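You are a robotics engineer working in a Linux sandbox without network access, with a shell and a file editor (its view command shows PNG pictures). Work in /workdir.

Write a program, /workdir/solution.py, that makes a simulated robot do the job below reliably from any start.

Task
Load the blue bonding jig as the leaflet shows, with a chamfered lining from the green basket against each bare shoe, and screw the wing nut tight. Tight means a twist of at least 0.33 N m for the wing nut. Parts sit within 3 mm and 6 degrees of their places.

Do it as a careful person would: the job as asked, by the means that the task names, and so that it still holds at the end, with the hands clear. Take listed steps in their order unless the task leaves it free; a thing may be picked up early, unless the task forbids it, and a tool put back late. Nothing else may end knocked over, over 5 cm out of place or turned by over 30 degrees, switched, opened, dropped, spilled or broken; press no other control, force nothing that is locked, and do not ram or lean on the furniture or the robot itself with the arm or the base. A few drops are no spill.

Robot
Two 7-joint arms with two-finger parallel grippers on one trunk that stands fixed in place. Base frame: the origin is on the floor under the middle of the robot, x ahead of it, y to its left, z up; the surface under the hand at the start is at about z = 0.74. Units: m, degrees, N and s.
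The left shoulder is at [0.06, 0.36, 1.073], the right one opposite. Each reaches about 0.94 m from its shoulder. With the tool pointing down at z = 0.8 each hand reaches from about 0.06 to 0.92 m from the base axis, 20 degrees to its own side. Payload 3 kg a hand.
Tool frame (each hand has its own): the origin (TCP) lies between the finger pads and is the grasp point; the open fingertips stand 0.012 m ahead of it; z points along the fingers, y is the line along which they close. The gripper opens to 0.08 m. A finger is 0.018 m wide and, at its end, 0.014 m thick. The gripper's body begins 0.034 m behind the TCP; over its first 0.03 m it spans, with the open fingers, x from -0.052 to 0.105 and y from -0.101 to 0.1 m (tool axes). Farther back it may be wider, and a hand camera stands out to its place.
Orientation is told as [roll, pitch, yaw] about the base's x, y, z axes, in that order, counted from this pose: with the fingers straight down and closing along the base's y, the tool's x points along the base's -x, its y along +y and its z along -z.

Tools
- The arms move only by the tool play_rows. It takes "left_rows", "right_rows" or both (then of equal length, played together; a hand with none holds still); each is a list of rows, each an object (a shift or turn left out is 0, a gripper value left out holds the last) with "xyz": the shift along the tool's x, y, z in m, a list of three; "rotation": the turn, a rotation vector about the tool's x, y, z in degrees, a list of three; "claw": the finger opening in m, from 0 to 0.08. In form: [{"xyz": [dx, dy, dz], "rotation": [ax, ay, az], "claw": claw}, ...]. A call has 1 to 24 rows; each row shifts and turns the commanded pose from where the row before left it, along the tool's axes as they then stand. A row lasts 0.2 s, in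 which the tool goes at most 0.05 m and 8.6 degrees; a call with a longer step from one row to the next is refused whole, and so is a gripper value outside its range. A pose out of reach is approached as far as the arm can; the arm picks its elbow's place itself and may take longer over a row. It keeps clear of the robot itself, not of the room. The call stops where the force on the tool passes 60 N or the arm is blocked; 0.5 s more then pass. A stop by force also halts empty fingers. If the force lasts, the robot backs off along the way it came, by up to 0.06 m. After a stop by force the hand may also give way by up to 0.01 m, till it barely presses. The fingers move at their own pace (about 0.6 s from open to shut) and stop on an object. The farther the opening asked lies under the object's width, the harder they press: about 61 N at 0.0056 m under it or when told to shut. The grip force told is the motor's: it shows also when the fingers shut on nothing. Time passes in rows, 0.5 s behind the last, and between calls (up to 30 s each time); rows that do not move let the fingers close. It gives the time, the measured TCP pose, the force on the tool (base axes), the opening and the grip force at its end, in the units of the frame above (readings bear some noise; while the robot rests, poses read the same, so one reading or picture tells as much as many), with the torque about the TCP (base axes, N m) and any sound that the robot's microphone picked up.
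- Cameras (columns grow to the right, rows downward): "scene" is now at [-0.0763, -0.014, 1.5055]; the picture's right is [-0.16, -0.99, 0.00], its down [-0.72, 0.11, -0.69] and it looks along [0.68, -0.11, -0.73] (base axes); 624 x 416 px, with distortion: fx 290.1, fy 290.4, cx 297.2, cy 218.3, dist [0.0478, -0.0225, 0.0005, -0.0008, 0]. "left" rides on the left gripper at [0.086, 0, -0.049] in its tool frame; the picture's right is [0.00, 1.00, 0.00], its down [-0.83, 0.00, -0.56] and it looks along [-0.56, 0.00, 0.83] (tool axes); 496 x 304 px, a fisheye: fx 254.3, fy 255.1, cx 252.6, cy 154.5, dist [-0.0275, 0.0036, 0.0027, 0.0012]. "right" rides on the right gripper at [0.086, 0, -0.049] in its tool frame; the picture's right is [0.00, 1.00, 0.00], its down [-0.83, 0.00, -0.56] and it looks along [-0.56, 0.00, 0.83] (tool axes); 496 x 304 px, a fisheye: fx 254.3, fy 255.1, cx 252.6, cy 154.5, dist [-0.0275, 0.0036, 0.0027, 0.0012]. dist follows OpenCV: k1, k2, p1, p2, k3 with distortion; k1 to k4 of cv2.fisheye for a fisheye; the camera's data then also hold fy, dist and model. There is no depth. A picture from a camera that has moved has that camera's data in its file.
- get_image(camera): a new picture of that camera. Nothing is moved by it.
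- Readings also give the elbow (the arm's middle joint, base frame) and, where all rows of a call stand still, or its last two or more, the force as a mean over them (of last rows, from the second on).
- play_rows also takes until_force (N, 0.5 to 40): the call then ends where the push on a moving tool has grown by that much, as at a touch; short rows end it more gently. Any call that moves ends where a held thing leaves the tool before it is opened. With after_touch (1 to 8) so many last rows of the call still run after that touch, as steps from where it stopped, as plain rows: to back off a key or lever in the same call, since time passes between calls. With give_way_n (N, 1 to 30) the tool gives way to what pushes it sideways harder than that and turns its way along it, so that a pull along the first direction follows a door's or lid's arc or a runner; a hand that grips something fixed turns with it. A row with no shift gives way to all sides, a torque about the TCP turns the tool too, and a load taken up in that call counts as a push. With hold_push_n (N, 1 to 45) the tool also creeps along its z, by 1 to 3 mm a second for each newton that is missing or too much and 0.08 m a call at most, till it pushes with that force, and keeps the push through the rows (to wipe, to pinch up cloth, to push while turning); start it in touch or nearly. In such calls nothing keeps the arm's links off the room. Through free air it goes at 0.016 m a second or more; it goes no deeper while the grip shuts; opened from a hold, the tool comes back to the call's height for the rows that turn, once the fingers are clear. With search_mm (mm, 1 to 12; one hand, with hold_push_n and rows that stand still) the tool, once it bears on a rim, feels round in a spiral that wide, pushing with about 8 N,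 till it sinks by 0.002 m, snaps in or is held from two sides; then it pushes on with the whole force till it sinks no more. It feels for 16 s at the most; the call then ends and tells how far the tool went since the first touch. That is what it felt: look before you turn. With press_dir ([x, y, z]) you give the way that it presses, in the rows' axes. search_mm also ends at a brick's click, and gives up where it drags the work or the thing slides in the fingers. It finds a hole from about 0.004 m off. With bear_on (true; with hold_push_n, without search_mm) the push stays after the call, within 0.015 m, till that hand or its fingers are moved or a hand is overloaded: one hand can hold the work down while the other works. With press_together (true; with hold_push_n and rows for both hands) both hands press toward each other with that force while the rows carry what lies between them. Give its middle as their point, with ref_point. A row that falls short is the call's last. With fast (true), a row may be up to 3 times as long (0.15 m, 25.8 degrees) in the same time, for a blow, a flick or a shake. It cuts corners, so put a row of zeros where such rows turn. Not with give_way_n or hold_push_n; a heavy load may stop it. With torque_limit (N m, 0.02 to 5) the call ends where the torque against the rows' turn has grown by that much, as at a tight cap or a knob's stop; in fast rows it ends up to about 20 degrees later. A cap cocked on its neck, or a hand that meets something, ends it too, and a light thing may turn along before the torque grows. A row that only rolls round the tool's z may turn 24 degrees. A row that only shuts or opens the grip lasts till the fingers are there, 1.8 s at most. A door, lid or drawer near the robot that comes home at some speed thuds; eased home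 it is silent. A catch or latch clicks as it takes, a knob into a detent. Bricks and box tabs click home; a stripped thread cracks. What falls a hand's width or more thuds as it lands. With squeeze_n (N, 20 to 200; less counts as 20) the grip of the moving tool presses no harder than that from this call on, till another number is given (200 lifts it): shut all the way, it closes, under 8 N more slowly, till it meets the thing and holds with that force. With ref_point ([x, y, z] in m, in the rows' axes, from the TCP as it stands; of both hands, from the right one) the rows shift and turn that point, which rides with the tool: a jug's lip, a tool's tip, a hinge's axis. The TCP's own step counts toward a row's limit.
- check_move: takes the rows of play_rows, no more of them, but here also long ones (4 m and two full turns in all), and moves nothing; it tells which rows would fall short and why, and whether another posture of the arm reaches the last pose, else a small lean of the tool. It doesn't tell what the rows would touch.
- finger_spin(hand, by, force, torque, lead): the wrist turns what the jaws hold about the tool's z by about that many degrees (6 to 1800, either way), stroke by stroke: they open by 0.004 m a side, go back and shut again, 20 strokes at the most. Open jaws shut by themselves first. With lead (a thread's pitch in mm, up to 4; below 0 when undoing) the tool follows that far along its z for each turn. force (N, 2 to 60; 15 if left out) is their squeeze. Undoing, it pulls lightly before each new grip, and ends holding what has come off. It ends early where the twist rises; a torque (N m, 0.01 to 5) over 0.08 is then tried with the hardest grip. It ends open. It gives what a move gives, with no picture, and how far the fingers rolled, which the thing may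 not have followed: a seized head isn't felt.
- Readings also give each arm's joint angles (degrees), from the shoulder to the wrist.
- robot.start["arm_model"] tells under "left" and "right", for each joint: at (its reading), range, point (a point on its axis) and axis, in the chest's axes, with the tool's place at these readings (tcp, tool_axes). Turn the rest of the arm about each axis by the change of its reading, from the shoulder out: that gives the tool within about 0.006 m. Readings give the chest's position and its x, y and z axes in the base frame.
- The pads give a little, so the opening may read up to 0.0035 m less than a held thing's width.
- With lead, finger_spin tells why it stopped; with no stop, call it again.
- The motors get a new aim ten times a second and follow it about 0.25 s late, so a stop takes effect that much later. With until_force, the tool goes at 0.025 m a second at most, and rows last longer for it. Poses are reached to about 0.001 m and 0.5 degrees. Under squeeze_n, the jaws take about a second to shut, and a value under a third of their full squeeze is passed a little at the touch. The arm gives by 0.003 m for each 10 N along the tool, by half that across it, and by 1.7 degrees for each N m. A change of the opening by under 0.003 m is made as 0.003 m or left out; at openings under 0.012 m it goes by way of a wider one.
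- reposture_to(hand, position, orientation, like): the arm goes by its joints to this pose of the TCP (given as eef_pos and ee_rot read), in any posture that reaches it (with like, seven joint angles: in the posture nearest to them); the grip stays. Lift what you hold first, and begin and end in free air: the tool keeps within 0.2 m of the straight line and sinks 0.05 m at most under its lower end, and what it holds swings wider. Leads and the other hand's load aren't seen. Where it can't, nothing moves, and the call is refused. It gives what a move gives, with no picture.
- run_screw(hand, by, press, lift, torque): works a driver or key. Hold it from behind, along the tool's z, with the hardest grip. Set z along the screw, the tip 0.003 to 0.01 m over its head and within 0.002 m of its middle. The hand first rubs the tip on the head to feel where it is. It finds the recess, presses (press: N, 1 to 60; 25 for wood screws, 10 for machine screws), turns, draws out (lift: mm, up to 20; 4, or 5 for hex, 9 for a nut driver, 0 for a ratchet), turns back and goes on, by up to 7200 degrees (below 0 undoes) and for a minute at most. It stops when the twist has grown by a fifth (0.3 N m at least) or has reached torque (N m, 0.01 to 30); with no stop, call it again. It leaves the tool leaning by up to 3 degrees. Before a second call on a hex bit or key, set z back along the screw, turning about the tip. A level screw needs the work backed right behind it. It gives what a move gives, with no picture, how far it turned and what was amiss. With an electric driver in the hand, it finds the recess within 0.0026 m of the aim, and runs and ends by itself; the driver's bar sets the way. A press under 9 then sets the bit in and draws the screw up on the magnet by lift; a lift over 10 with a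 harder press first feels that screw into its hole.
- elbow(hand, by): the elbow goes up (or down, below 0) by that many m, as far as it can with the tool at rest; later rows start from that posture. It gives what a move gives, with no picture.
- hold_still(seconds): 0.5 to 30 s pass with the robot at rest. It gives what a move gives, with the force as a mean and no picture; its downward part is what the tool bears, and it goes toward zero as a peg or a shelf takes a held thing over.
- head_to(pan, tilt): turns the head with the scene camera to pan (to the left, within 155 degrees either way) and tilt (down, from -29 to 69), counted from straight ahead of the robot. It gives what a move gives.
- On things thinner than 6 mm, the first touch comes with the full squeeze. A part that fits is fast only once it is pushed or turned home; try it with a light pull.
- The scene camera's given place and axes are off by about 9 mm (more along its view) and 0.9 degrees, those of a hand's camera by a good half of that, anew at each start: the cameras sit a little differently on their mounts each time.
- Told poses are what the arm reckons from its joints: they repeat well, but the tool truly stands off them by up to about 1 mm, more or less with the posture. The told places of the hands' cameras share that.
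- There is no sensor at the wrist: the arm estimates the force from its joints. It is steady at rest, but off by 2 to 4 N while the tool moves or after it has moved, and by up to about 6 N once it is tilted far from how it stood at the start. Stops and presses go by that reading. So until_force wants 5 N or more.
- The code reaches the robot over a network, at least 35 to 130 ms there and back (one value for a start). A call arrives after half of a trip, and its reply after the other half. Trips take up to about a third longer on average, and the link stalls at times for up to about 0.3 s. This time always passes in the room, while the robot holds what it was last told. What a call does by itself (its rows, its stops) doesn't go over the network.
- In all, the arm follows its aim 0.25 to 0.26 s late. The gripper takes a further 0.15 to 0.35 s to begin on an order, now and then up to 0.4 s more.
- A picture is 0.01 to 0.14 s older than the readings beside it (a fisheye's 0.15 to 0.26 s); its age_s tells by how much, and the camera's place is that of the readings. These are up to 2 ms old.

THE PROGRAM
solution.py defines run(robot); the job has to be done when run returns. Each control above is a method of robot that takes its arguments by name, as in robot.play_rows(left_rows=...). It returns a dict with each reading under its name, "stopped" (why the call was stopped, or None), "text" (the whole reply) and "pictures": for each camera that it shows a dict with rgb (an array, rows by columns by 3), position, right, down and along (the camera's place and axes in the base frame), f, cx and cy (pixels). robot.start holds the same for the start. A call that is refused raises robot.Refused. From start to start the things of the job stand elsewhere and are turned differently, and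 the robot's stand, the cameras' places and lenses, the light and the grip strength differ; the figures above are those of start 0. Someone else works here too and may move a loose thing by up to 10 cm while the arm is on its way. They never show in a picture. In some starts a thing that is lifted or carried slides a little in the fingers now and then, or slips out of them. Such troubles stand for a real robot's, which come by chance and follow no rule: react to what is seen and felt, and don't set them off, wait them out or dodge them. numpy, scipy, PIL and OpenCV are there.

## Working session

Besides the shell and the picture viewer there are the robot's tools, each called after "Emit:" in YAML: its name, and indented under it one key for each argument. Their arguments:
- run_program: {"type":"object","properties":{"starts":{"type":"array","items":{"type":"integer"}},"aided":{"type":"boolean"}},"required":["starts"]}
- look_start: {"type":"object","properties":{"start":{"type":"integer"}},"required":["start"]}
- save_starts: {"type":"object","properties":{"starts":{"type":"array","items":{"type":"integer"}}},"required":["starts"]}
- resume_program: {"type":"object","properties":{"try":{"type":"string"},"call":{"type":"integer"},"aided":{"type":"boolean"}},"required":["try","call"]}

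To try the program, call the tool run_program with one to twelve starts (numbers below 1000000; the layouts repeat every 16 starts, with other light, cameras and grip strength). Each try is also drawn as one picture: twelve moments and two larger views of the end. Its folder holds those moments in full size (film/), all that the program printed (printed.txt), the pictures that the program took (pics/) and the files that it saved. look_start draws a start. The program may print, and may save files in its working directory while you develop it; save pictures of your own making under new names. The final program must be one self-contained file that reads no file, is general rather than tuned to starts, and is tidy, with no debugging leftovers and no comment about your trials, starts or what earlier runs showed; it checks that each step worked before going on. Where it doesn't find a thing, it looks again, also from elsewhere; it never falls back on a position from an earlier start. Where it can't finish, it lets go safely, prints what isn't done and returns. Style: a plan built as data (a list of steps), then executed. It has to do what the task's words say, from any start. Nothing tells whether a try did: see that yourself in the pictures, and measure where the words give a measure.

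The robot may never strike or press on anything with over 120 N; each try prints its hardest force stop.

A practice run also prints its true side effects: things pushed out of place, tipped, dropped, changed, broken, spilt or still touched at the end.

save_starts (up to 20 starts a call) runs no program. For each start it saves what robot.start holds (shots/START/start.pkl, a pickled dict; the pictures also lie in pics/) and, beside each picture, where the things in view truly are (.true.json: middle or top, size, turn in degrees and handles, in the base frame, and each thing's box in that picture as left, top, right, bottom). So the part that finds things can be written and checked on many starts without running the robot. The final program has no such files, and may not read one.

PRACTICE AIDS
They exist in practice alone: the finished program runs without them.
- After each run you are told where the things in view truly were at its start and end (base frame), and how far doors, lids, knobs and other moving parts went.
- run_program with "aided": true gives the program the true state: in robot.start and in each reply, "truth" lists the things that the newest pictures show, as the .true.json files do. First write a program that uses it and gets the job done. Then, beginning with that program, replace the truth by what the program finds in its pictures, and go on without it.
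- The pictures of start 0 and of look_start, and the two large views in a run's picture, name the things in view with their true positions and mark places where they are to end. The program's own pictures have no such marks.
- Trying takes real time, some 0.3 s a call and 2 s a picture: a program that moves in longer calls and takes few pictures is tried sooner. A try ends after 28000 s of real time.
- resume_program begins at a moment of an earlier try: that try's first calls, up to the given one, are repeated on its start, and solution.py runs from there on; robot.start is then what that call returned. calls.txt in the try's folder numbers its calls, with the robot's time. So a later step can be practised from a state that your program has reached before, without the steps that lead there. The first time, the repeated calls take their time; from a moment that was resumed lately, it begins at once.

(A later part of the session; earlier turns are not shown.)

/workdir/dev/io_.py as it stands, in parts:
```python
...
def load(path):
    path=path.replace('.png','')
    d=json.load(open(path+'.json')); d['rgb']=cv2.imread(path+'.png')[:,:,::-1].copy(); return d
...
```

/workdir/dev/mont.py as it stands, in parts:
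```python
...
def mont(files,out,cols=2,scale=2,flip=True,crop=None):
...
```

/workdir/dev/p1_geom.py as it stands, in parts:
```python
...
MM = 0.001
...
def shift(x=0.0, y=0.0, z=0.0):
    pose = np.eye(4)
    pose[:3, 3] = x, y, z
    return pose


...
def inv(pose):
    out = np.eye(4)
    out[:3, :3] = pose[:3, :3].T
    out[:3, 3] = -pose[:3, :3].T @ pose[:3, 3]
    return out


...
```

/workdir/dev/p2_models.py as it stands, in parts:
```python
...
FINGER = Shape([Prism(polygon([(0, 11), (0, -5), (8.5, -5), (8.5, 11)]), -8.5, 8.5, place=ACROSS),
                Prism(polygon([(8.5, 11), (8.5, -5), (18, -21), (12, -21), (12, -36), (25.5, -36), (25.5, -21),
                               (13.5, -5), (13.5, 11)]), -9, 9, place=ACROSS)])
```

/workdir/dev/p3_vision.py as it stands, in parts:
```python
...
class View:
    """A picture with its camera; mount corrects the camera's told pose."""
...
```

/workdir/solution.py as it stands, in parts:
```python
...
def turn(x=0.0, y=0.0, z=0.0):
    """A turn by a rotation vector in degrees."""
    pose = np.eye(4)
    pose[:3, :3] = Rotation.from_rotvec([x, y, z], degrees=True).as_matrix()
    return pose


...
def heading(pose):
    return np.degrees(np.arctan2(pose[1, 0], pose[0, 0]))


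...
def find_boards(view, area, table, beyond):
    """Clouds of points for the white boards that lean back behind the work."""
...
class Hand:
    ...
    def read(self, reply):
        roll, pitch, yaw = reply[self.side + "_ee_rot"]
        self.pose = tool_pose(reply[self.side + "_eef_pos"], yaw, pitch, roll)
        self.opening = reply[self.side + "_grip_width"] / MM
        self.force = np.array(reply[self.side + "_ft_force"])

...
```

```bash
cd /workdir; cat dev/p5_hand.py dev/t2.py dev/dv.py dev/shapefit.py dev/io_.py dev/mont.py
```

```text
# ---------------------------------------------------------------- the hands

DOWN = turn(y=180)
FINGERTIP, OPEN = 12.0, 80.0
FINGER_BOXES = np.array([[(-9, 0, -6), (9, 14, 12)], [(-10, 8, -14), (10, 20, -6)], [(-10.5, 11, -36), (10.5, 26, -14)]])
BODY_BOXES = np.array([[(-19, -102, -116), (19, 102, -34)], [(-31, -80, -105), (31, 80, -70)],
                       [(-53, -18, -82), (-28, 18, -44)], [(72, -14, -84), (110, 14, -49)],
                       [(25, -6, -98), (80, 6, -68)], [(-50, -50, -280), (50, 90, -105)]])
STRIDE, LOADED_STRIDE, NEAR_STRIDE, CREEP, SWING = 40.0, 25.0, 10.0, 1.7, 8.0
TOUCH = 7.0


class Trouble(Exception):
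    """An attempt that has to be given up and made anew."""


def tool_pose(point, yaw, pitch=0.0, roll=0.0):
    return shift(*point) @ turn(z=yaw) @ turn(y=pitch) @ turn(x=roll) @ DOWN


def raised(pose, by):
    return shift(z=by * MM) @ pose


def yaw_and_tilt(pose):
    """A tool's orientation as a heading and a tilt (rotation vector) from pointing down at that heading."""
    level = pose @ DOWN
    yaw = np.degrees(np.arctan2(level[1, 0] - level[0, 1], level[0, 0] + level[1, 1]))
    return yaw, as_six(turn(z=-yaw) @ level)[3:]


def hand_boxes(opening):
    finger = FINGER_BOXES + [0, opening / 2, 0]
    return np.concatenate([finger, np.sort(finger * [1, -1, 1], 1), BODY_BOXES]) * MM


def lowest(pose, opening):
    """The height of the hand's lowest corner."""
    return pose[2, 3] + (hand_boxes(opening) * pose[2, :3]).min(1).sum(1).min()


def room(pose, opening, clouds):
    """The least gap (mm) that the hand leaves to the clouds (points, margin), less their margins."""
    boxes, back, gap = hand_boxes(opening), inv(pose), 50.0
    for points, margin in clouds:
        points = carry(back, points)
        points = points[np.all((points > boxes.min((0, 1)) - 0.05) & (points < boxes.max((0, 1)) + 0.03), 1)]
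        if len(points):
            beyond = np.maximum(boxes[:, :1] - points, points - boxes[:, 1:])
            away = np.linalg.norm(np.maximum(beyond, 0), axis=2) + np.minimum(beyond.max(2), 0)
            gap = min(gap, away.min() / MM - margin)
    return gap


class Hand:
    """One arm: its readings, the pose it was last told to take (aim), its camera and its moves."""

    def __init__(self, robot, side):
        self.robot, self.side, self.sign = robot, side, 1 if side == "left" else -1
        start = robot.start
        self.shoulder = np.add(start["chest position"], start["arm_model"][side]["point"][1])
        self.read(start)
        self.aim = self.pose
        self.camera = inv(self.pose) @ View(start["pictures"][side]).told
        self.mount, self.calibrated, self.parked = np.eye(4), False, False

    def read(self, reply):
        roll, pitch, yaw = reply[self.side + "_ee_rot"]
        self.pose = tool_pose(reply[self.side + "_eef_pos"], yaw, pitch, roll)
        self.opening = reply[self.side + "_grip_width"] / MM
        self.force = np.array(reply[self.side + "_ft_force"])

    def stretch(self, pose):
        """The distance from the shoulder to the wrist."""
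        axis = pose[:3, 2]
        flange = pose[:3, 3] - 0.207 * axis - self.shoulder
        return np.hypot(flange @ axis, np.linalg.norm(flange - (flange @ axis) * axis) - 0.088)

    def bearing(self, point):
        return np.degrees(np.arctan2(point[1] - self.shoulder[1], point[0] - self.shoulder[0]))

    def twist(self, pose):
        """The tool's heading against the arm's, counted from the middle of the wrist's range."""
        return wrap(yaw_and_tilt(pose)[0] - self.bearing(pose[:3, 3] - 0.207 * pose[:3, 2]) + 55 * self.sign)

    def strain(self, pose):
        """How awkward a pose is for this arm; infinite out of its reach."""
        stretch, twist = self.stretch(pose), abs(self.twist(pose))
        if not 0.225 < stretch < 0.712 or twist > 174:
            return np.inf
        return 60 * max(stretch - 0.66, 0.28 - stretch, 0) + 0.15 * max(twist - 145, 0) + 0.004 * twist

    def path(self, start, goal, stride):
        """The poses, one a row, from start to goal; the heading goes round the way that the wrist allows."""
        (yaw, tilt), (end_yaw, end_tilt) = yaw_and_tilt(start), yaw_and_tilt(goal)
        swing = wrap(end_yaw - yaw)
        if abs(swing) > 25:
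            free = self.twist(goal) - self.twist(start) + self.bearing(goal[:3, 3]) - self.bearing(start[:3, 3])
            swing += 360 * round((free - swing) / 360)
        way = goal[:3, 3] - start[:3, 3]
        count = int(max(np.linalg.norm(way) / (stride * MM), np.hypot(swing, np.linalg.norm(end_tilt - tilt)) / SWING)) + 1
        return [shift(*(start[:3, 3] + part * way)) @ turn(z=yaw + part * swing)
                @ turn(*(tilt + part * (end_tilt - tilt))) @ DOWN for part in np.arange(1, count + 1) / count]

    def play(self, poses, opening=None, **options):
        """Play the poses as rows; returns why they were stopped, or None."""
        self.parked = False
        for first in range(0, len(poses), 24):
            rows = []
            for pose in poses[first:first + 24]:
                step, self.aim = as_six(inv(self.aim) @ pose), pose
                rows.append({"xyz": (step[:3] * MM).tolist(), "rotation": step[3:].tolist()})
                if opening is not None:
                    rows[-1]["claw"] = float(np.clip(opening, 0, OPEN) * MM)
            reply = self.robot.play_rows(**{self.side + "_rows": rows}, **options)
            self.read(reply)
            if reply["stopped"]:
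                self.aim = self.pose
                return reply["stopped"]
        off = as_six(inv(self.aim) @ self.pose)
        if np.linalg.norm(off[:3]) > 5 or np.linalg.norm(off[3:]) > 3:
            self.aim = self.pose
            return "the arm fell short"
        return None

    def move(self, *goals, stride=STRIDE, opening=None):
        """Go through free air by straight lines, coming to rest at each goal."""
        poses = [self.aim]
        for goal in goals:
            if np.abs(as_six(inv(poses[-1]) @ goal)).max() > 0.05:
                poses += self.path(poses[-1], goal, stride) + [goal]
        stopped = self.play(poses[1:] or poses, opening)
        if stopped:
            raise Trouble(f"the {self.side} arm was held up: {stopped}")

    def trim(self, goal, within=0.35):
        """Take up what the arm's dead band leaves between its reading and the goal."""
        for _ in range(3):
            off = as_six(inv(self.pose) @ goal)
            if np.hypot(*off[:2]) < within and abs(off[2]) < 2 * within and np.abs(off[3:]).max() < 1.2 * within:
                return
            self.move(self.aim @ nudge(0.8 * off), stride=NEAR_STRIDE)

    def lower(self, by, until=TOUCH, opening=None):
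        """Creep straight down; returns how much of the way (mm) is left where something was touched."""
        end = self.pose[2, 3] - by * MM
        stopped = self.play(self.path(self.aim, raised(self.aim, -by), CREEP), opening, until_force=until)
        return (self.pose[2, 3] - end) / MM if stopped else 0.0

    def grip(self, opening, **options):
        self.play([self.aim], opening, **options)

    def fingers(self, tool):
        return [(FINGER, tool @ turn(z=side) @ shift(y=self.opening * MM / 2)) for side in (0, 180)]

    def look(self):
        view = View(self.robot.get_image(camera=self.side)["pictures"][self.side], self.mount)
        view.tool = view.told @ inv(self.camera)
        view.fingers = self.fingers(view.tool)
        return view

    def looking_at(self, target, distance, yaw, pitch):
        """The tool's pose with the target straight before its camera."""
        pose = tool_pose((0, 0, 0), yaw, pitch)
        return shift(*(target - carry(pose @ self.camera @ self.mount, (0, 0, distance)))) @ pose
def run(robot):
    import pickle
    np.set_printoptions(precision=1,suppress=True,linewidth=170)
    H={s:Hand(robot,s) for s in ('left','right')}
    for h in H.values(): h.move(tool_pose((0.30,0.66*h.sign,1.08),50*h.sign))
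    v=View(robot.get_image(camera='scene')['pictures']['scene'])
    J=find_blue_plate(v,Map((0.6,0),0.6,0.003),0.753)
    boards=find_boards(v,Map(J[:2,3],0.6,0.003),0.74,np.linalg.norm(J[:2,3]-v.pose[:2,3]))
    clouds=[(b,10) for b in boards]
    out={'J':J,'views':[]}
    def shot(h,tag,t,d,yaws,pitches):
        best=min(((h.strain(p)+abs(y-yaws[0])*0.05+abs(pi-pitches[0])*0.3+(np.inf if room(p,80,clouds)<5 or lowest(p,80)<0.825 else 0),i,p) for i,(y,pi) in enumerate(itertools.product(yaws,pitches)) for p in [h.looking_at(t,d,h.bearing(t)+y,pi)]))
        if not np.isfinite(best[0]): print('none',tag); return
        try: h.move(best[2])
        except Trouble as e: print(tag,e); return
        r=robot.get_image(camera=h.side); out['views'].append((h.side,tag,r['pictures'][h.side],h.camera,h.opening))
    for h in (H['right'],H['left']):
        if h.stretch(tool_pose(J[:3,3]+[0,0,0.03],0))>0.71: continue
        c=J[:3,3]+[0,0,0.01]
        shot(h,'jig',c,0.21,[0,30,-30,60,-60],[25,15,5,-5])
        for y,p in ((-75,22),(0,-15),(75,22),(75,-5)): shot(h,'jig',c,0.17,[y,y*0.7,y*0.4],[p,p-10,p-20])
        if h.side=='right':
            for o in ((0.1,-0.05),(0,-0.2),(-0.1,-0.08)): shot(h,'survey',carry(J,[*o,-0.013]),0.30,[0,30,-30,60,-60],[20,10,0,-10,-20])
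        if h.side=='left' or J[1,3]<-0.2:
            for y,p,d in ((0,15,0.3),(-60,5,0.19),(20,0,0.19)): shot(h,'basket',carry(J,[0,0.19,0]),d,[y,y+20,y-20],[p,p-10,p-20])
        h.move(raised(h.aim,50),tool_pose((0.30,0.66*h.sign,1.08),50*h.sign))
    pickle.dump(out,open('data.pkl','wb'))
import sys,json,glob,time,pickle,os
for f in sorted(glob.glob('/workdir/dev/p[0-9]*_*.py')): exec(compile(open(f).read(),f,'exec'))
from io_ import load,gain
from mont import mont
def draw(view,matches,scale=4,pad=12,g=1.4,dots=True):
    px=np.vstack([m.targets for m in matches if m.count]) 
    lo=np.maximum(px.min(0)-pad,0).astype(int); hi=np.minimum(px.max(0)+pad,view.rgb.shape[1::-1]).astype(int)
    im=gain(view.rgb[lo[1]:hi[1],lo[0]:hi[0],::-1],g); im=cv2.resize(im,None,fx=scale,fy=scale,interpolation=cv2.INTER_CUBIC)
    for m in matches:
        for t,n,o,w in zip(m.targets,m.normals,m.offsets,m.weights):
            p=(t-n*o-lo+0.5)*scale-0.5
            cv2.circle(im,tuple(np.round(p*8).astype(int)),5,(0,255,0) if abs(o)<0.6 and w>0.05 else (0,0,255),-1,cv2.LINE_AA,3)
    return im[::-1,::-1].copy()
def sheet(ims,out,width=1900):
    rows=[[]];w=0
    for im in ims:
        if w+im.shape[1]>width and rows[-1]: rows.append([]); w=0
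        rows[-1].append(im); w+=im.shape[1]
    W=max(sum(i.shape[1] for i in r) for r in rows); H=sum(max(i.shape[0] for i in r) for r in rows)
    c=np.zeros((H,W,3),np.uint8); y=0
    for r in rows:
        x=0
        for i in r: c[y:y+i.shape[0],x:x+i.shape[1]]=i; x+=i.shape[1]
        y+=max(i.shape[0] for i in r)
    cv2.imwrite(out,c)
np.set_printoptions(precision=2,suppress=True,linewidth=170)
from dv import *
def maskf(v):
    v.usable[228:,:180]=0; v.usable[228:,325:]=0; return v
def calib(fs,J0):
    V=[maskf(View(load(x))) for x in fs]
    P=[]
    for v in V:
        sc,p=best_shift(v,JIG,[J0@shift(z=dz*MM)@turn(z=a) for dz in (-6,0,6) for a in (-3,0,3)],grid(20,20,0,step=2),blur=2)
        y,m=fit_edges(lambda y:[(v,v.told,JIG,p@nudge(y),[])],[10,10,10,2,2,3],[6,4,3,2]); P.append(inv(v.told)@p@nudge(y))
    r=least_squares(lambda x:np.concatenate([as_six(inv(J0@nudge(x[6:]))@v.told@nudge(x[:6])@p)*[1,1,1,2,2,2] for v,p in zip(V,P)]),np.zeros(12),loss='soft_l1',f_scale=0.5)
    x0=r.x
    def S(x): return [(v,v.told@nudge(x0[:6])@nudge(x[:6]),JIG,J0@nudge(x0[6:])@nudge(x[6:]),[]) for v in V]
    x,M=fit_edges(S,[5,5,5,1,1,1,20,20,10,1,1,10],[3,2,1.5])
    mount=nudge(x0[:6])@nudge(x[:6]); J=J0@nudge(x0[6:])@nudge(x[6:])
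    print('mount',as_six(mount),'jig',as_six(J))
    MM_=[]
    for v in V:
        y,m=fit_edges(lambda y:[(v,v.told@mount,JIG,J@nudge(y),[])],[5,5,5,2,2,2],[2,1.5]); print('  ',y,round(m[0].support(),2)); MM_+=m
        m[0].cam=v.told@mount; m[0].pose=J@nudge(y)
    return mount,J,MM_
def shapefit(build,p0,obs,reaches=(3,2,2,1.5,1.5),sig=1.0,psig=(0.3,0.3,0.3,0.15,0.15,0.15),gsig=(5,5,2,0.3,0.3,5),verbose=True):
    """obs: list of (view,cam,group,others) ; groups: dict group->pose; each view has a small own camera offset"""
    obs,groups=obs; names=list(p0); gk=list(groups)
    p=np.array([p0[k] for k in names],float); n=len(p)
    x=np.zeros(n+6*len(gk)+6*len(obs))
    spread=np.r_[np.full(n,sig),np.tile(gsig,len(gk)),np.tile(psig,len(obs))]
    def pose(x,i):
        g=gk.index(obs[i][2]); return groups[gk[g]]@nudge(x[n+6*g:n+6*g+6])@nudge(x[n+6*len(gk)+6*i:][:6])
    for reach in reaches:
        sh=build(**dict(zip(names,p+x[:n])))
        shs=[build(**dict(zip(names,p+x[:n]+1e-4*e))) for e in np.eye(n)]
        N=np.diag(spread**-2.); b=x/spread**2; M=[]
        for i,(v,cam,g,oth) in enumerate(obs):
            P=pose(x,i); m=Match(v,cam,sh,P,oth,reach); M.append(m); m.pose=P
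            eye=(inv(P)@cam)[:3,3]; pts=sh.edges(eye)[0]; idx=cKDTree(pts).query(m.points)[1]
            e0=m.errors(cam,P); Jc=np.zeros((len(e0),len(x))); base=m.points
            for k,s in enumerate(shs):
                q=s.edges(eye)[0]
                if len(q)!=len(pts): continue
                m.points=q[idx]; Jc[:,k]=np.clip((m.errors(cam,P)-e0)/1e-4,-10,10)
            m.points=base; gi=gk.index(g)
            for k in [*range(n+6*gi,n+6*gi+6),*range(n+6*len(gk)+6*i,n+6*len(gk)+6*i+6)]:
                y=x.copy(); y[k]+=0.01; Jc[:,k]=(m.errors(cam,pose(y,i))-e0)/0.01
            w=m.weights**2/(1+(e0/(0.3*reach))**2)**2
            N+=Jc.T@(Jc*w[:,None]); b+=Jc.T@(w*e0)
        x=x-np.linalg.solve(N,b)
    sd=np.sqrt(np.diag(np.linalg.inv(N)))
    print(' '.join(f'{k}={a:.2f}({s:.2f})' for k,a,s in zip(names,p+x[:n],sd)))
    if verbose:
        for g,k in enumerate(gk): print('  ',k,as_six(groups[k]@nudge(x[n+6*g:n+6*g+6])))
    print('  support',[round(m.support(),2) for m in M])
    return dict(zip(names,p+x[:n])),M
import json,cv2,glob,numpy as np
def load(path):
    path=path.replace('.png','')
    d=json.load(open(path+'.json')); d['rgb']=cv2.imread(path+'.png')[:,:,::-1].copy(); return d
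def ortho(v,c,z,half,res,yaw=0):
    n=int(half/res); a=np.arange(-n,n+1)*res
    X,Y=np.meshgrid(a,-a); cs,sn=np.cos(np.radians(yaw)),np.sin(np.radians(yaw))
    P=np.stack([c[0]+cs*X-sn*Y,c[1]+sn*X+cs*Y,np.full_like(X,z)],-1)
    uv=v.project(P).astype(np.float32)
    return cv2.remap(np.ascontiguousarray(v.rgb[:,:,::-1]),uv[...,0],uv[...,1],cv2.INTER_CUBIC)
def gain(im,g=1.6): return np.clip(im*g,0,255).astype(np.uint8)
import cv2,glob,numpy as np,sys
def mont(files,out,cols=2,scale=2,flip=True,crop=None):
    ims=[]
    for x in files:
        im=cv2.imread(x) if isinstance(x,str) else x
        if flip: im=im[::-1,::-1]
        if crop: im=im[crop[1]:crop[3],crop[0]:crop[2]]
        im=cv2.resize(im,None,fx=scale,fy=scale,interpolation=cv2.INTER_CUBIC)
        if isinstance(x,str): cv2.putText(im,x.split('/')[-1][:-4],(4,16),0,0.55,(0,255,255),1)
        ims.append(im)
    while len(ims)%cols: ims.append(ims[0]*0)
    cv2.imwrite(out,np.vstack([np.hstack(ims[i:i+cols]) for i in range(0,len(ims),cols)]))
```

View /workdir/start0/pics/000_scene.png

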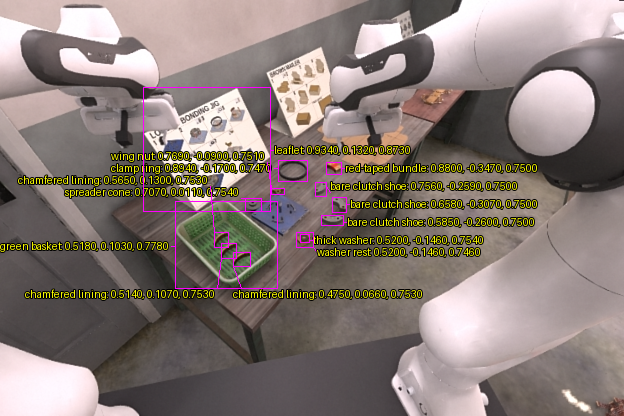

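```bash
cd /workdir; cat shots/0/pics/000_scene.true.json | head -c 3000; echo; ls runs; ls v | head -80; nproc; free -g
```

```text
{"time_s": 0.0, "things": [{"name": "clamp ring", "centre": [0.894, -0.17, 0.747], "size": [0.122, 0.122, 0.014], "yaw": -131.0, "tilt": 0, "foot_top_z": [0.74, 0.754], "box": [278, 160, 307, 181]}, {"name": "spreader cone", "centre": [0.707, 0.011, 0.754], "size": [0.058, 0.058, 0.026], "yaw": -70.0, "tilt": 1, "foot_top_z": [0.74, 0.767], "box": [245, 198, 261, 211]}, {"name": "chamfered lining", "centre": [0.475, 0.066, 0.753], "size": [0.013, 0.059, 0.02], "yaw": 30.0, "tilt": 0, "foot_top_z": [0.743, 0.763], "box": [233, 252, 250, 266]}, {"name": "bare clutch shoe", "centre": [0.585, -0.26, 0.75], "size": [0.033, 0.077, 0.02], "yaw": 168.0, "tilt": 0, "foot_top_z": [0.74, 0.76], "box": [321, 215, 343, 225]}, {"name": "chamfered lining", "centre": [0.514, 0.107, 0.753], "size": [0.013, 0.059, 0.02], "yaw": 37.0, "tilt": 0, "foot_top_z": [0.743, 0.763], "box": [221, 243, 236, 258]}, {"name": "bare clutch shoe", "centre": [0.658, -0.307, 0.75], "size": [0.033, 0.077, 0.02], "yaw": -68.0, "tilt": 0, "foot_top_z": [0.74, 0.76], "box": [332, 197, 346, 212]}, {"name": "chamfered lining", "centre": [0.565, 0.13, 0.753], "size": [0.013, 0.059, 0.02], "yaw": 44.0, "tilt": 0, "foot_top_z": [0.743, 0.763], "box": [214, 232, 228, 247]}, {"name": "bare clutch shoe", "centre": [0.756, -0.259, 0.75], "size": [0.033, 0.077, 0.02], "yaw": -137.0, "tilt": 0, "foot_top_z": [0.74, 0.76], "box": [315, 182, 326, 196]}, {"name": "thick washer", "centre": [0.52, -0.146, 0.754], "size": [0.03, 0.03, 0.004], "yaw": 112.0, "tilt": 0, "foot_top_z": [0.752, 0.756], "box": [300, 234, 309, 242]}, {"name": "wing nut", "centre": [0.769, -0.09, 0.751], "size": [0.05, 0.021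, 0.023], "yaw": 95.0, "tilt": 0, "foot_top_z": [0.74, 0.763], "box": [271, 188, 284, 194]}, {"name": "washer rest", "centre": [0.52, -0.146, 0.746], "size": [0.044, 0.044, 0.012], "yaw": -68.0, "tilt": 0, "foot_top_z": [0.74, 0.752], "box": [296, 232, 313, 247]}, {"name": "green basket", "centre": [0.518, 0.103, 0.778], "size": [0.294, 0.2, 0.076], "yaw": 36.0, "tilt": 0, "foot_top_z": [0.74, 0.816], "box": [175, 201, 277, 288]}, {"name": "leaflet", "centre": [0.934, 0.132, 0.873], "size": [0.42, 0.193, 0.265], "yaw": -46.0, "tilt": 0, "foot_top_z": [0.74, 1.005], "box": [143, 87, 270, 211]}, {"name": "red-taped bundle", "centre": [0.88, -0.347, 0.75], "size": [0.039, 0.059, 0.02], "yaw": -59.0, "tilt": 0, "foot_top_z": [0.74, 0.76], "box": [326, 162, 341, 174]}]}
002_start1
003_start5
004_start0
005_start0
006_start3
007_start14
008_start14
009_start14
a.png
all0.png
all1.png
b.png
c.png
cal14_left.pkl
cal14_right.pkl
d.png
2
               total        used        free      shared  buff/cache   available
Mem:               3           0           3           0           0           3
Swap:              0           0           0
```

```bash
cd /workdir; python - <<'E'
s=open('dev/t2.py').read()
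s=s.replace("    boards=find_boards(","    if heading(J)<-25: J=J@turn(z=90)\n    boards=find_boards(")
s=s.replace("out={'J':J,'views':[]}","out={'J':J,'views':[],'start':{k:w for k,w in robot.start.items() if k!='pictures'}}")
open('dev/t2.py','w').write(s)
E
cat dev/p[0-9]*_*.py dev/t2.py > solution.py; python -c "import solution"
```

```text
(no output)
```

Emit:
run_program:
  starts: [0,9]

```text
start 0: the program ran to its end; ended at 66 s after 37 calls; force stops 0; side effects: none; picture: runs/010_start0/film.png
truly, at the start (base frame, m): clamp ring middle [0.894, -0.17, 0.747], turned -131.0 degrees; spreader cone middle [0.707, 0.011, 0.754], turned -70.0 degrees; chamfered lining middle [0.475, 0.066, 0.753], turned 30.0 degrees; bare clutch shoe middle [0.585, -0.26, 0.75], turned 168.0 degrees; chamfered lining middle [0.514, 0.107, 0.753], turned 37.0 degrees; bare clutch shoe middle [0.658, -0.307, 0.75], turned -68.0 degrees; chamfered lining middle [0.565, 0.13, 0.753], turned 44.0 degrees; bare clutch shoe middle [0.756, -0.259, 0.75], turned -137.0 degrees; thick washer middle [0.52, -0.146, 0.754], turned 112.0 degrees; wing nut middle [0.769, -0.09, 0.751], turned 95.0 degrees; washer rest middle [0.52, -0.146, 0.746], turned -68.0 degrees; green basket middle [0.518, 0.103, 0.778], turned 36.0 degrees; leaflet middle [0.934, 0.132, 0.873], turned -46.0 degrees; red-taped bundle middle [0.88, -0.347, 0.75], turned -59.0 degrees
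truly, at the end (base frame, m): clamp ring middle [0.894, -0.17, 0.747], turned -131.0 degrees; spreader cone middle [0.707, 0.011, 0.754], turned -70.0 degrees; chamfered lining middle [0.475, 0.066, 0.753], turned 30.0 degrees; bare clutch shoe middle [0.585, -0.26, 0.75], turned 168.0 degrees; chamfered lining middle [0.514, 0.107, 0.753], turned 37.0 degrees; bare clutch shoe middle [0.658, -0.307, 0.75], turned -68.0 degrees; chamfered lining middle [0.565, 0.13, 0.753], turned 44.0 degrees; bare clutch shoe middle [0.756, -0.259, 0.75], turned -137.0 degrees; thick washer middle [0.52, -0.146, 0.754], turned 112.0 degrees; wing nut middle [0.769, -0.09, 0.751], turned 95.0 degrees; door middle [0.443, 0.93, 0.999], turned to 0.0 degrees (shut 0.0, open 100.0); door lever middle [0.637, 0.717, 1.021], turned to -0.0 degrees (shut 0.0, open 40.0)
truly, parts that move: door turns from 0 (shut) to 100 (open) degrees: 0 at the start, 0 to 0 on the way, 0 at the end; door lever turns from 0 (shut) to 40 (open) degrees: -0 at the start, -0 to -0 on the way, -0 at the end; brown mailer left inner wall turns from 90 (shut) to 0 (open) degrees: 0 at the start, 0 to 0 on the way, 0 at the end

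start 9: the program ran to its end; ended at 40 s after 26 calls; force stops 0; side effects: none; picture: runs/010_start9/film.png
truly, at the start (base frame, m): clamp ring middle [0.625, -0.583, 0.745], turned 74.0 degrees; spreader cone middle [0.666, -0.337, 0.751], turned -5.0 degrees; chamfered lining middle [0.487, -0.189, 0.751], turned 0.0 degrees; bare clutch shoe middle [0.377, -0.491, 0.748], turned 173.0 degrees; chamfered lining middle [0.541, -0.173, 0.751], turned 7.0 degrees; bare clutch shoe middle [0.474, -0.529, 0.748], turned -84.0 degrees; chamfered lining middle [0.596, -0.177, 0.751], turned 14.0 degrees; bare clutch shoe middle [0.447, -0.622, 0.748], turned -43.0 degrees; thick washer middle [0.41, -0.39, 0.752], turned 112.0 degrees; wing nut middle [0.662, -0.467, 0.749], turned -176.0 degrees; washer rest middle [0.41, -0.39, 0.744], turned -68.0 degrees; green basket middle [0.543, -0.178, 0.776], turned 6.0 degrees; red-taped bundle middle [0.548, -0.737, 0.748], turned -97.0 degrees; brown mailer left inner wall middle [0.515, -0.844, 0.739], turned to 0.0 degrees (shut 90.0, open 0.0)
truly, at the end (base frame, m): clamp ring middle [0.625, -0.583, 0.745], turned 74.0 degrees; spreader cone middle [0.666, -0.337, 0.751], turned -5.0 degrees; chamfered lining middle [0.487, -0.189, 0.751], turned 0.0 degrees; bare clutch shoe middle [0.377, -0.491, 0.748], turned 173.0 degrees; chamfered lining middle [0.541, -0.173, 0.751], turned 7.0 degrees; bare clutch shoe middle [0.474, -0.529, 0.748], turned -84.0 degrees; chamfered lining middle [0.596, -0.177, 0.751], turned 14.0 degrees; bare clutch shoe middle [0.447, -0.622, 0.748], turned -43.0 degrees; thick washer middle [0.41, -0.39, 0.752], turned 112.0 degrees; wing nut middle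 [0.662, -0.467, 0.749], turned -176.0 degrees; red-taped bundle middle [0.548, -0.737, 0.748], turned -97.0 degrees; brown mailer left inner wall middle [0.515, -0.844, 0.739], turned to 0.0 degrees (shut 90.0, open 0.0); washer rest middle [0.41, -0.39, 0.744], turned -68.0 degrees; brown mailer left front ear middle [0.435, -0.919, 0.739], turned to -0.0 degrees (shut 90.0, open 0.0)
truly, parts that move: brown mailer left inner wall turns from 90 (shut) to 0 (open) degrees: 0 at the start, 0 to 0 on the way, 0 at the end; brown mailer left front ear turns from 90 (shut) to 0 (open) degrees: -0 at the start, -0 to -0 on the way, -0 at the end; brown mailer left wall top turns from 90 (shut) to 0 (open) degrees: 0 at the start, 0 to 0 on the way, 0 at the end; brown mailer left outer wall turns from 90 (shut) to 0 (open) degrees: 0 at the start, 0 to 0 on the way, 0 at the end
```

```bash
cd /workdir; ls runs/010_start0 runs/010_start0/pics; cat runs/010_start0/printed.txt; cat runs/010_start9/printed.txt; cat runs/010_start0/calls.txt | cut -c1-150 | head -50
```

```text
runs/010_start0:
calls.txt
data.pkl
film
film.png
pics
printed.txt
solution.py

runs/010_start0/pics:
000_left.json
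000_left.png
000_right.json
000_right.png
000_scene.json
000_scene.png
004_scene.json
004_scene.png
007_right.json
007_right.png
010_right.json
010_right.png
012_right.json
012_right.png
015_right.json
015_right.png
017_right.json
017_right.png
019_right.json
019_right.png
022_right.json
022_right.png
024_right.json
024_right.png
029_left.json
029_left.png
031_left.json
031_left.png
034_left.json
034_left.png
036_left.json
036_left.png
038_left.json
038_left.png
041_left.json
041_left.png
043_left.json
043_left.png
046_left.json
046_left.png
1 3.6 s play_rows
2 6.8 s play_rows
3 6.9 s get_image
4 12.3 s play_rows
5 12.4 s get_image
6 17.4 s play_rows
7 17.5 s get_image
8 20.5 s play_rows
9 20.6 s get_image
10 23.8 s play_rows
11 23.9 s get_image
12 25.5 s play_rows
13 25.7 s get_image
14 28.5 s play_rows
15 28.6 s get_image
16 30.4 s play_rows
17 30.5 s get_image
18 32.1 s play_rows
19 32.2 s get_image
20 36.8 s play_rows
21 41.9 s play_rows
22 42.0 s get_image
23 44.8 s play_rows
24 44.9 s get_image
25 48.1 s play_rows
26 48.2 s get_image
27 51.2 s play_rows
28 51.3 s get_image
29 52.9 s play_rows
30 53.0 s get_image
31 55.8 s play_rows
32 55.9 s get_image
33 58.3 s play_rows
34 58.5 s get_image
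35 61.5 s play_rows
36 61.6 s get_image
37 66.2 s play_rows
```

Emit:
run_program:
  starts: [1,3,6,12,13,15]

```text
start 1: the program ran to its end; ended at 62 s after 37 calls; force stops 0; side effects: none; picture: runs/011_start1/film.png
truly, at the start (base frame, m): clamp ring middle [0.876, -0.027, 0.75], turned 146.0 degrees; spreader cone middle [0.736, 0.161, 0.756], turned 49.0 degrees; chamfered lining middle [0.49, 0.114, 0.756], turned 47.0 degrees; bare clutch shoe middle [0.7, -0.133, 0.753], turned -176.0 degrees; chamfered lining middle [0.515, 0.164, 0.756], turned 54.0 degrees; bare clutch shoe middle [0.832, -0.17, 0.753], turned -55.0 degrees; chamfered lining middle [0.556, 0.202, 0.756], turned 61.0 degrees; bare clutch shoe middle [0.746, -0.231, 0.753], turned -103.0 degrees; thick washer middle [0.6, -0.028, 0.757], turned 144.0 degrees; wing nut middle [0.797, 0.123, 0.755], turned -39.0 degrees; green basket middle [0.52, 0.163, 0.781], turned 53.0 degrees; leaflet middle [0.862, 0.307, 0.876], turned -27.0 degrees; washer rest middle [0.6, -0.028, 0.749], turned -36.0 degrees; red-taped bundle middle [0.975, -0.177, 0.763], turned 130.0 degrees
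truly, at the end (base frame, m): clamp ring middle [0.876, -0.027, 0.75], turned 146.0 degrees; spreader cone middle [0.736, 0.161, 0.756], turned 49.0 degrees; chamfered lining middle [0.49, 0.114, 0.756], turned 47.0 degrees; bare clutch shoe middle [0.7, -0.133, 0.753], turned -176.0 degrees; chamfered lining middle [0.515, 0.164, 0.756], turned 54.0 degrees; bare clutch shoe middle [0.832, -0.17, 0.753], turned -55.0 degrees; chamfered lining middle [0.556, 0.202, 0.756], turned 61.0 degrees; bare clutch shoe middle [0.746, -0.231, 0.753], turned -103.0 degrees; thick washer middle [0.6, -0.028, 0.757], turned 144.0 degrees; wing nut middle [0.797, 0.123, 0.755], turned -39.0 degrees; door lever middle [0.563, 0.835, 1.024], turned to -0.0 degrees (shut 0.0, open 40.0); door middle [0.337, 1.015, 1.002], turned to 0.0 degrees (shut 0.0, open 100.0)
truly, parts that move: door lever turns from 0 (shut) to 40 (open) degrees: -0 at the start, -0 to -0 on the way, -0 at the end; door turns from 0 (shut) to 100 (open) degrees: 0 at the start, 0 to 0 on the way, 0 at the end; brown mailer left inner wall turns from 90 (shut) to 0 (open) degrees: 0 at the start, 0 to 0 on the way, 0 at the end

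start 3: the program ran to its end; ended at 64 s after 37 calls; force stops 0; side effects: none; picture: runs/011_start3/film.png
truly, at the start (base frame, m): clamp ring middle [0.567, -0.209, 0.748], turned 20.0 degrees; spreader cone middle [0.651, 0.012, 0.754], turned 90.0 degrees; chamfered lining middle [0.494, 0.206, 0.754], turned -22.0 degrees; bare clutch shoe middle [0.37, -0.128, 0.751], turned -116.0 degrees; chamfered lining middle [0.549, 0.201, 0.754], turned -15.0 degrees; bare clutch shoe middle [0.424, -0.227, 0.751], turned -97.0 degrees; chamfered lining middle [0.599, 0.176, 0.754], turned -8.0 degrees; bare clutch shoe middle [0.33, -0.221, 0.751], turned -162.0 degrees; thick washer middle [0.341, 0.02, 0.755], turned 89.0 degrees; wing nut middle [0.695, -0.064, 0.752], turned 39.0 degrees; green basket middle [0.55, 0.195, 0.779], turned -16.0 degrees; leaflet middle [0.851, 0.004, 0.873], turned -87.0 degrees; red-taped bundle middle [0.496, -0.36, 0.751], turned 79.0 degrees; washer rest middle [0.341, 0.02, 0.747], turned -91.0 degrees; blue-taped bundle middle [0.617, -0.41, 0.751], turned -99.0 degrees
truly, at the end (base frame, m): clamp ring middle [0.567, -0.209, 0.748], turned 20.0 degrees; spreader cone middle [0.651, 0.012, 0.754], turned 90.0 degrees; chamfered lining middle [0.494, 0.206, 0.754], turned -22.0 degrees; bare clutch shoe middle [0.37, -0.128, 0.751], turned -116.0 degrees; chamfered lining middle [0.549, 0.201, 0.754], turned -15.0 degrees; bare clutch shoe middle [0.424, -0.227, 0.751], turned -97.0 degrees; chamfered lining middle [0.599, 0.176, 0.754], turned -8.0 degrees; bare clutch shoe middle [0.33, -0.221, 0.751], turned -162.0 degrees; thick washer middle [0.341, 0.02, 0.755], turned 89.0 degrees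; wing nut middle [0.695, -0.064, 0.752], turned 39.0 degrees; brown mailer front wall middle [0.371, -0.649, 0.742], turned to 0.0 degrees (shut 90.0, open 0.0); brown mailer right front ear middle [0.374, -0.768, 0.742], turned to -0.0 degrees (shut 90.0, open 0.0); brown mailer left front ear middle [0.371, -0.53, 0.742], turned to -0.0 degrees (shut 90.0, open 0.0); brown mailer middle [0.459, -0.648, 0.742], turned -89.0 degrees; brown mailer right outer wall middle [0.46, -0.773, 0.742], turned to 0.0 degrees (shut 90.0, open 0.0); brown mailer left outer wall middle [0.457, -0.523, 0.742], turned to 0.0 degrees (shut 90.0, open 0.0)
truly, parts that move: brown mailer front wall turns from 90 (shut) to 0 (open) degrees: 0 at the start, 0 to 0 on the way, 0 at the end; brown mailer right front ear turns from 90 (shut) to 0 (open) degrees: -0 at the start, -0 to -0 on the way, -0 at the end; brown mailer left front ear turns from 90 (shut) to 0 (open) degrees: -0 at the start, -0 to -0 on the way, -0 at the end; brown mailer right outer wall turns from 90 (shut) to 0 (open) degrees: 0 at the start, 0 to 0 on the way, 0 at the end; brown mailer left outer wall turns from 90 (shut) to 0 (open) degrees: 0 at the start, 0 to 0 on the way, 0 at the end; brown mailer left inner wall turns from 90 (shut) to 0 (open) degrees: 0 at the start, 0 to 0 on the way, 0 at the end; brown mailer left wall top turns from 90 (shut) to 0 (open) degrees: 0 at the start, 0 to 0 on the way, 0 at the end

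start 6: the program ran to its end; ended at 60 s after 37 calls; force stops 0; side effects: none; picture: runs/011_start6/film.png
truly, at the start (base frame, m): clamp ring middle [0.879, -0.066, 0.741], turned 138.0 degrees; spreader cone middle [0.696, 0.144, 0.747], turned 25.0 degrees; chamfered lining middle [0.478, 0.174, 0.747], turned 42.0 degrees; bare clutch shoe middle [0.672, -0.178, 0.744], turned -41.0 degrees; chamfered lining middle [0.507, 0.221, 0.747], turned 49.0 degrees; bare clutch shoe middle [0.768, -0.123, 0.744], turned 40.0 degrees; chamfered lining middle [0.552, 0.255, 0.747], turned 56.0 degrees; bare clutch shoe middle [0.805, -0.298, 0.744], turned 115.0 degrees; thick washer middle [0.516, -0.043, 0.748], turned 161.0 degrees; wing nut middle [0.854, 0.048, 0.745], turned -112.0 degrees; washer rest middle [0.516, -0.043, 0.74], turned -19.0 degrees; green basket middle [0.512, 0.219, 0.772], turned 48.0 degrees; door lever middle [0.579, 0.812, 1.014], turned to -0.0 degrees (shut 0.0, open 40.0); leaflet middle [0.89, 0.274, 0.866], turned -51.0 degrees
truly, at the end (base frame, m): clamp ring middle [0.879, -0.066, 0.741], turned 138.0 degrees; spreader cone middle [0.696, 0.144, 0.747], turned 25.0 degrees; chamfered lining middle [0.478, 0.174, 0.747], turned 42.0 degrees; bare clutch shoe middle [0.672, -0.178, 0.744], turned -41.0 degrees; chamfered lining middle [0.507, 0.221, 0.747], turned 49.0 degrees; bare clutch shoe middle [0.768, -0.123, 0.744], turned 40.0 degrees; chamfered lining middle [0.552, 0.255, 0.747], turned 56.0 degrees; bare clutch shoe middle [0.805, -0.298, 0.744], turned 115.0 degrees; thick washer middle [0.516, -0.043, 0.748], turned 161.0 degrees; wing nut middle [0.854, 0.048, 0.745], turned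 -112.0 degrees; door lever middle [0.579, 0.812, 1.014], turned to -0.0 degrees (shut 0.0, open 40.0); door middle [0.368, 1.009, 0.993], turned to 0.0 degrees (shut 0.0, open 100.0)
truly, parts that move: door lever turns from 0 (shut) to 40 (open) degrees: -0 at the start, -0 to -0 on the way, -0 at the end; door turns from 0 (shut) to 100 (open) degrees: 0 at the start, 0 to 0 on the way, 0 at the end; brown mailer left inner wall turns from 90 (shut) to 0 (open) degrees: 0 at the start, 0 to 0 on the way, 0 at the end

start 12: the program ran to its end; ended at 61 s after 37 calls; force stops 0; side effects: none; picture: runs/011_start12/film.png
truly, at the start (base frame, m): clamp ring middle [0.849, -0.159, 0.747], turned 142.0 degrees; spreader cone middle [0.823, 0.045, 0.753], turned 136.0 degrees; chamfered lining middle [0.486, 0.118, 0.753], turned 23.0 degrees; bare clutch shoe middle [0.679, -0.168, 0.75], turned 91.0 degrees; chamfered lining middle [0.53, 0.153, 0.753], turned 30.0 degrees; bare clutch shoe middle [0.658, -0.273, 0.75], turned 21.0 degrees; chamfered lining middle [0.583, 0.171, 0.753], turned 37.0 degrees; bare clutch shoe middle [0.772, -0.363, 0.75], turned 130.0 degrees; thick washer middle [0.542, -0.077, 0.754], turned 156.0 degrees; wing nut middle [0.799, -0.052, 0.751], turned -91.0 degrees; washer rest middle [0.542, -0.077, 0.746], turned -24.0 degrees; green basket middle [0.534, 0.15, 0.778], turned 29.0 degrees; door lever middle [0.675, 0.758, 1.021], turned to -0.0 degrees (shut 0.0, open 40.0)
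truly, at the end (base frame, m): clamp ring middle [0.849, -0.159, 0.747], turned 142.0 degrees; spreader cone middle [0.823, 0.045, 0.753], turned 136.0 degrees; chamfered lining middle [0.486, 0.118, 0.753], turned 23.0 degrees; bare clutch shoe middle [0.679, -0.168, 0.75], turned 91.0 degrees; chamfered lining middle [0.53, 0.153, 0.753], turned 30.0 degrees; bare clutch shoe middle [0.658, -0.273, 0.75], turned 21.0 degrees; chamfered lining middle [0.583, 0.171, 0.753], turned 37.0 degrees; bare clutch shoe middle [0.772, -0.363, 0.75], turned 130.0 degrees; thick washer middle [0.542, -0.077, 0.754], turned 156.0 degrees; wing nut middle [0.799, -0.052, 0.751], turned -91.0 degrees; door middle [0.491, 0.98, 0.999], turned to 0.0 degrees (shut 0.0, open 100.0)
truly, parts that move: door lever turns from 0 (shut) to 40 (open) degrees: -0 at the start, -0 to -0 on the way, -0 at the end; door turns from 0 (shut) to 100 (open) degrees: 0 at the start, 0 to 0 on the way, 0 at the end; brown mailer left inner wall turns from 90 (shut) to 0 (open) degrees: 0 at the start, 0 to 0 on the way, 0 at the end; brown mailer left wall top turns from 90 (shut) to 0 (open) degrees: 0 at the start, 0 to 0 on the way, 0 at the end; brown mailer left outer wall turns from 90 (shut) to 0 (open) degrees: 0 at the start, 0 to 0 on the way, 0 at the end

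start 13: the program ran to its end; ended at 62 s after 37 calls; force stops 0; side effects: none; picture: runs/011_start13/film.png
truly, at the start (base frame, m): clamp ring middle [0.836, -0.004, 0.752], turned -117.0 degrees; spreader cone middle [0.659, 0.195, 0.759], turned 93.0 degrees; chamfered lining middle [0.391, 0.173, 0.758], turned 41.0 degrees; bare clutch shoe middle [0.649, -0.043, 0.755], turned 115.0 degrees; chamfered lining middle [0.421, 0.22, 0.758], turned 48.0 degrees; bare clutch shoe middle [0.698, -0.12, 0.755], turned -42.0 degrees; chamfered lining middle [0.465, 0.254, 0.758], turned 55.0 degrees; bare clutch shoe middle [0.766, -0.158, 0.755], turned -41.0 degrees; thick washer middle [0.496, 0.045, 0.759], turned 129.0 degrees; wing nut middle [0.735, 0.135, 0.757], turned 8.0 degrees; green basket middle [0.425, 0.218, 0.783], turned 47.0 degrees; washer rest middle [0.496, 0.045, 0.751], turned -51.0 degrees
truly, at the end (base frame, m): clamp ring middle [0.836, -0.004, 0.752], turned -117.0 degrees; spreader cone middle [0.659, 0.195, 0.759], turned 93.0 degrees; chamfered lining middle [0.391, 0.173, 0.758], turned 41.0 degrees; bare clutch shoe middle [0.649, -0.043, 0.755], turned 115.0 degrees; chamfered lining middle [0.421, 0.22, 0.758], turned 48.0 degrees; bare clutch shoe middle [0.698, -0.12, 0.755], turned -42.0 degrees; chamfered lining middle [0.465, 0.254, 0.758], turned 55.0 degrees; bare clutch shoe middle [0.766, -0.158, 0.755], turned -41.0 degrees; thick washer middle [0.496, 0.045, 0.759], turned 129.0 degrees; wing nut middle [0.735, 0.135, 0.757], turned 8.0 degrees; door lever middle [0.546, 0.872, 1.026], turned to -0.0 degrees (shut 0.0, open 40.0); door middle [0.332, 1.067, 1.004], turned to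 0.0 degrees (shut 0.0, open 100.0)
truly, parts that move: door lever turns from 0 (shut) to 40 (open) degrees: -0 at the start, -0 to -0 on the way, -0 at the end; door turns from 0 (shut) to 100 (open) degrees: 0 at the start, 0 to 0 on the way, 0 at the end; brown mailer left inner wall turns from 90 (shut) to 0 (open) degrees: 0 at the start, 0 to 0 on the way, 0 at the end; brown mailer left wall top turns from 90 (shut) to 0 (open) degrees: 0 at the start, 0 to 0 on the way, 0 at the end

start 15: the program ran to its end; ended at 62 s after 37 calls; force stops 0; side effects: none; picture: runs/011_start15/film.png
truly, at the start (base frame, m): clamp ring middle [0.882, -0.055, 0.748], turned -66.0 degrees; spreader cone middle [0.727, 0.146, 0.754], turned 80.0 degrees; chamfered lining middle [0.454, 0.135, 0.754], turned 36.0 degrees; bare clutch shoe middle [0.707, -0.081, 0.751], turned -76.0 degrees; chamfered lining middle [0.489, 0.179, 0.754], turned 43.0 degrees; bare clutch shoe middle [0.629, -0.148, 0.751], turned 58.0 degrees; chamfered lining middle [0.537, 0.208, 0.754], turned 50.0 degrees; bare clutch shoe middle [0.776, -0.202, 0.751], turned -154.0 degrees; thick washer middle [0.548, -0.069, 0.755], turned 144.0 degrees; wing nut middle [0.792, 0.054, 0.752], turned -76.0 degrees; green basket middle [0.493, 0.176, 0.779], turned 42.0 degrees; washer rest middle [0.548, -0.069, 0.747], turned -36.0 degrees; leaflet middle [0.822, 0.319, 0.874], turned -41.0 degrees; red-taped bundle middle [0.901, -0.238, 0.761], turned -58.0 degrees
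truly, at the end (base frame, m): clamp ring middle [0.882, -0.055, 0.748], turned -66.0 degrees; spreader cone middle [0.727, 0.146, 0.754], turned 80.0 degrees; chamfered lining middle [0.454, 0.135, 0.754], turned 36.0 degrees; bare clutch shoe middle [0.707, -0.081, 0.751], turned -76.0 degrees; chamfered lining middle [0.489, 0.179, 0.754], turned 43.0 degrees; bare clutch shoe middle [0.629, -0.148, 0.751], turned 58.0 degrees; chamfered lining middle [0.537, 0.208, 0.754], turned 50.0 degrees; bare clutch shoe middle [0.776, -0.202, 0.751], turned -154.0 degrees; thick washer middle [0.548, -0.069, 0.755], turned 144.0 degrees; wing nut middle [0.792, 0.054, 0.752], turned -76.0 degrees; door lever middle [0.627, 0.821, 1.022], turned to -0.0 degrees (shut 0.0, open 40.0); door middle [0.426, 1.028, 1.0], turned to 0.0 degrees (shut 0.0, open 100.0)
truly, parts that move: door lever turns from 0 (shut) to 40 (open) degrees: -0 at the start, -0 to -0 on the way, -0 at the end; door turns from 0 (shut) to 100 (open) degrees: 0 at the start, 0 to 0 on the way, 0 at the end; brown mailer left inner wall turns from 90 (shut) to 0 (open) degrees: 0 at the start, 0 to 0 on the way, 0 at the end; brown mailer left wall top turns from 90 (shut) to 0 (open) degrees: 0 at the start, 0 to 0 on the way, 0 at the end
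```

```bash
cd /workdir/dev; cat > data.py <<'E'
from dv import *
RUNS={0:'010',9:'010',1:'011',3:'011',6:'011',12:'011',13:'011',15:'011'}
def get(S):
    d=pickle.load(open(f'/workdir/runs/{RUNS[S]}_start{S}/data.pkl','rb'))
    d['scene']=load(f'/workdir/runs/{RUNS[S]}_start{S}/pics/004_scene')
    tr={}
    for c in ('scene','left','right'):
        for t in json.load(open(f'/workdir/shots/{S}/pics/000_{c}.true.json'))['things']: tr[(t['name'],tuple(t['centre']))]=t
    d['truth']=list(tr.values()); return d
def mk(v,mount=np.eye(4)):
    side,tag,pic,cam,op=v; w=View(pic,mount); w.tool=w.told@inv(cam); w.cam=cam; w.tag=tag; w.side=side; w.opening=op
    w.fingers=[(FINGER,w.tool@turn(z=a)@shift(y=op*MM/2)) for a in (0,180)]; return w
E
python - <<'E'
from data import *
d=get(0)
print(d['start'].keys()); print(d['views'][0][2].keys())
ims=[v[2]['rgb'][:,:,::-1] for v in d['views']]
mont(ims,'/workdir/v/a.png',cols=4,scale=1)
E
cat ../runs/011*/printed.txt
```

```text
dict_keys(['stopped', 'text', 'time', 'left_eef_pos', 'left_ee_rot', 'left_ft_force', 'left_moment', 'left_grip_width', 'left_grasp_force', 'left_joint angles', 'left_elbow', 'right_eef_pos', 'right_ee_rot', 'right_ft_force', 'right_moment', 'right_grip_width', 'right_grasp_force', 'right_joint angles', 'right_elbow', 'chest position', 'chest axes', 'head pan, tilt', 'arm_model'])
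dict_keys(['position', 'right', 'down', 'along', 'f', 'cx', 'cy', 'fy', 'dist', 'model', 'age_s', 'rgb'])
```

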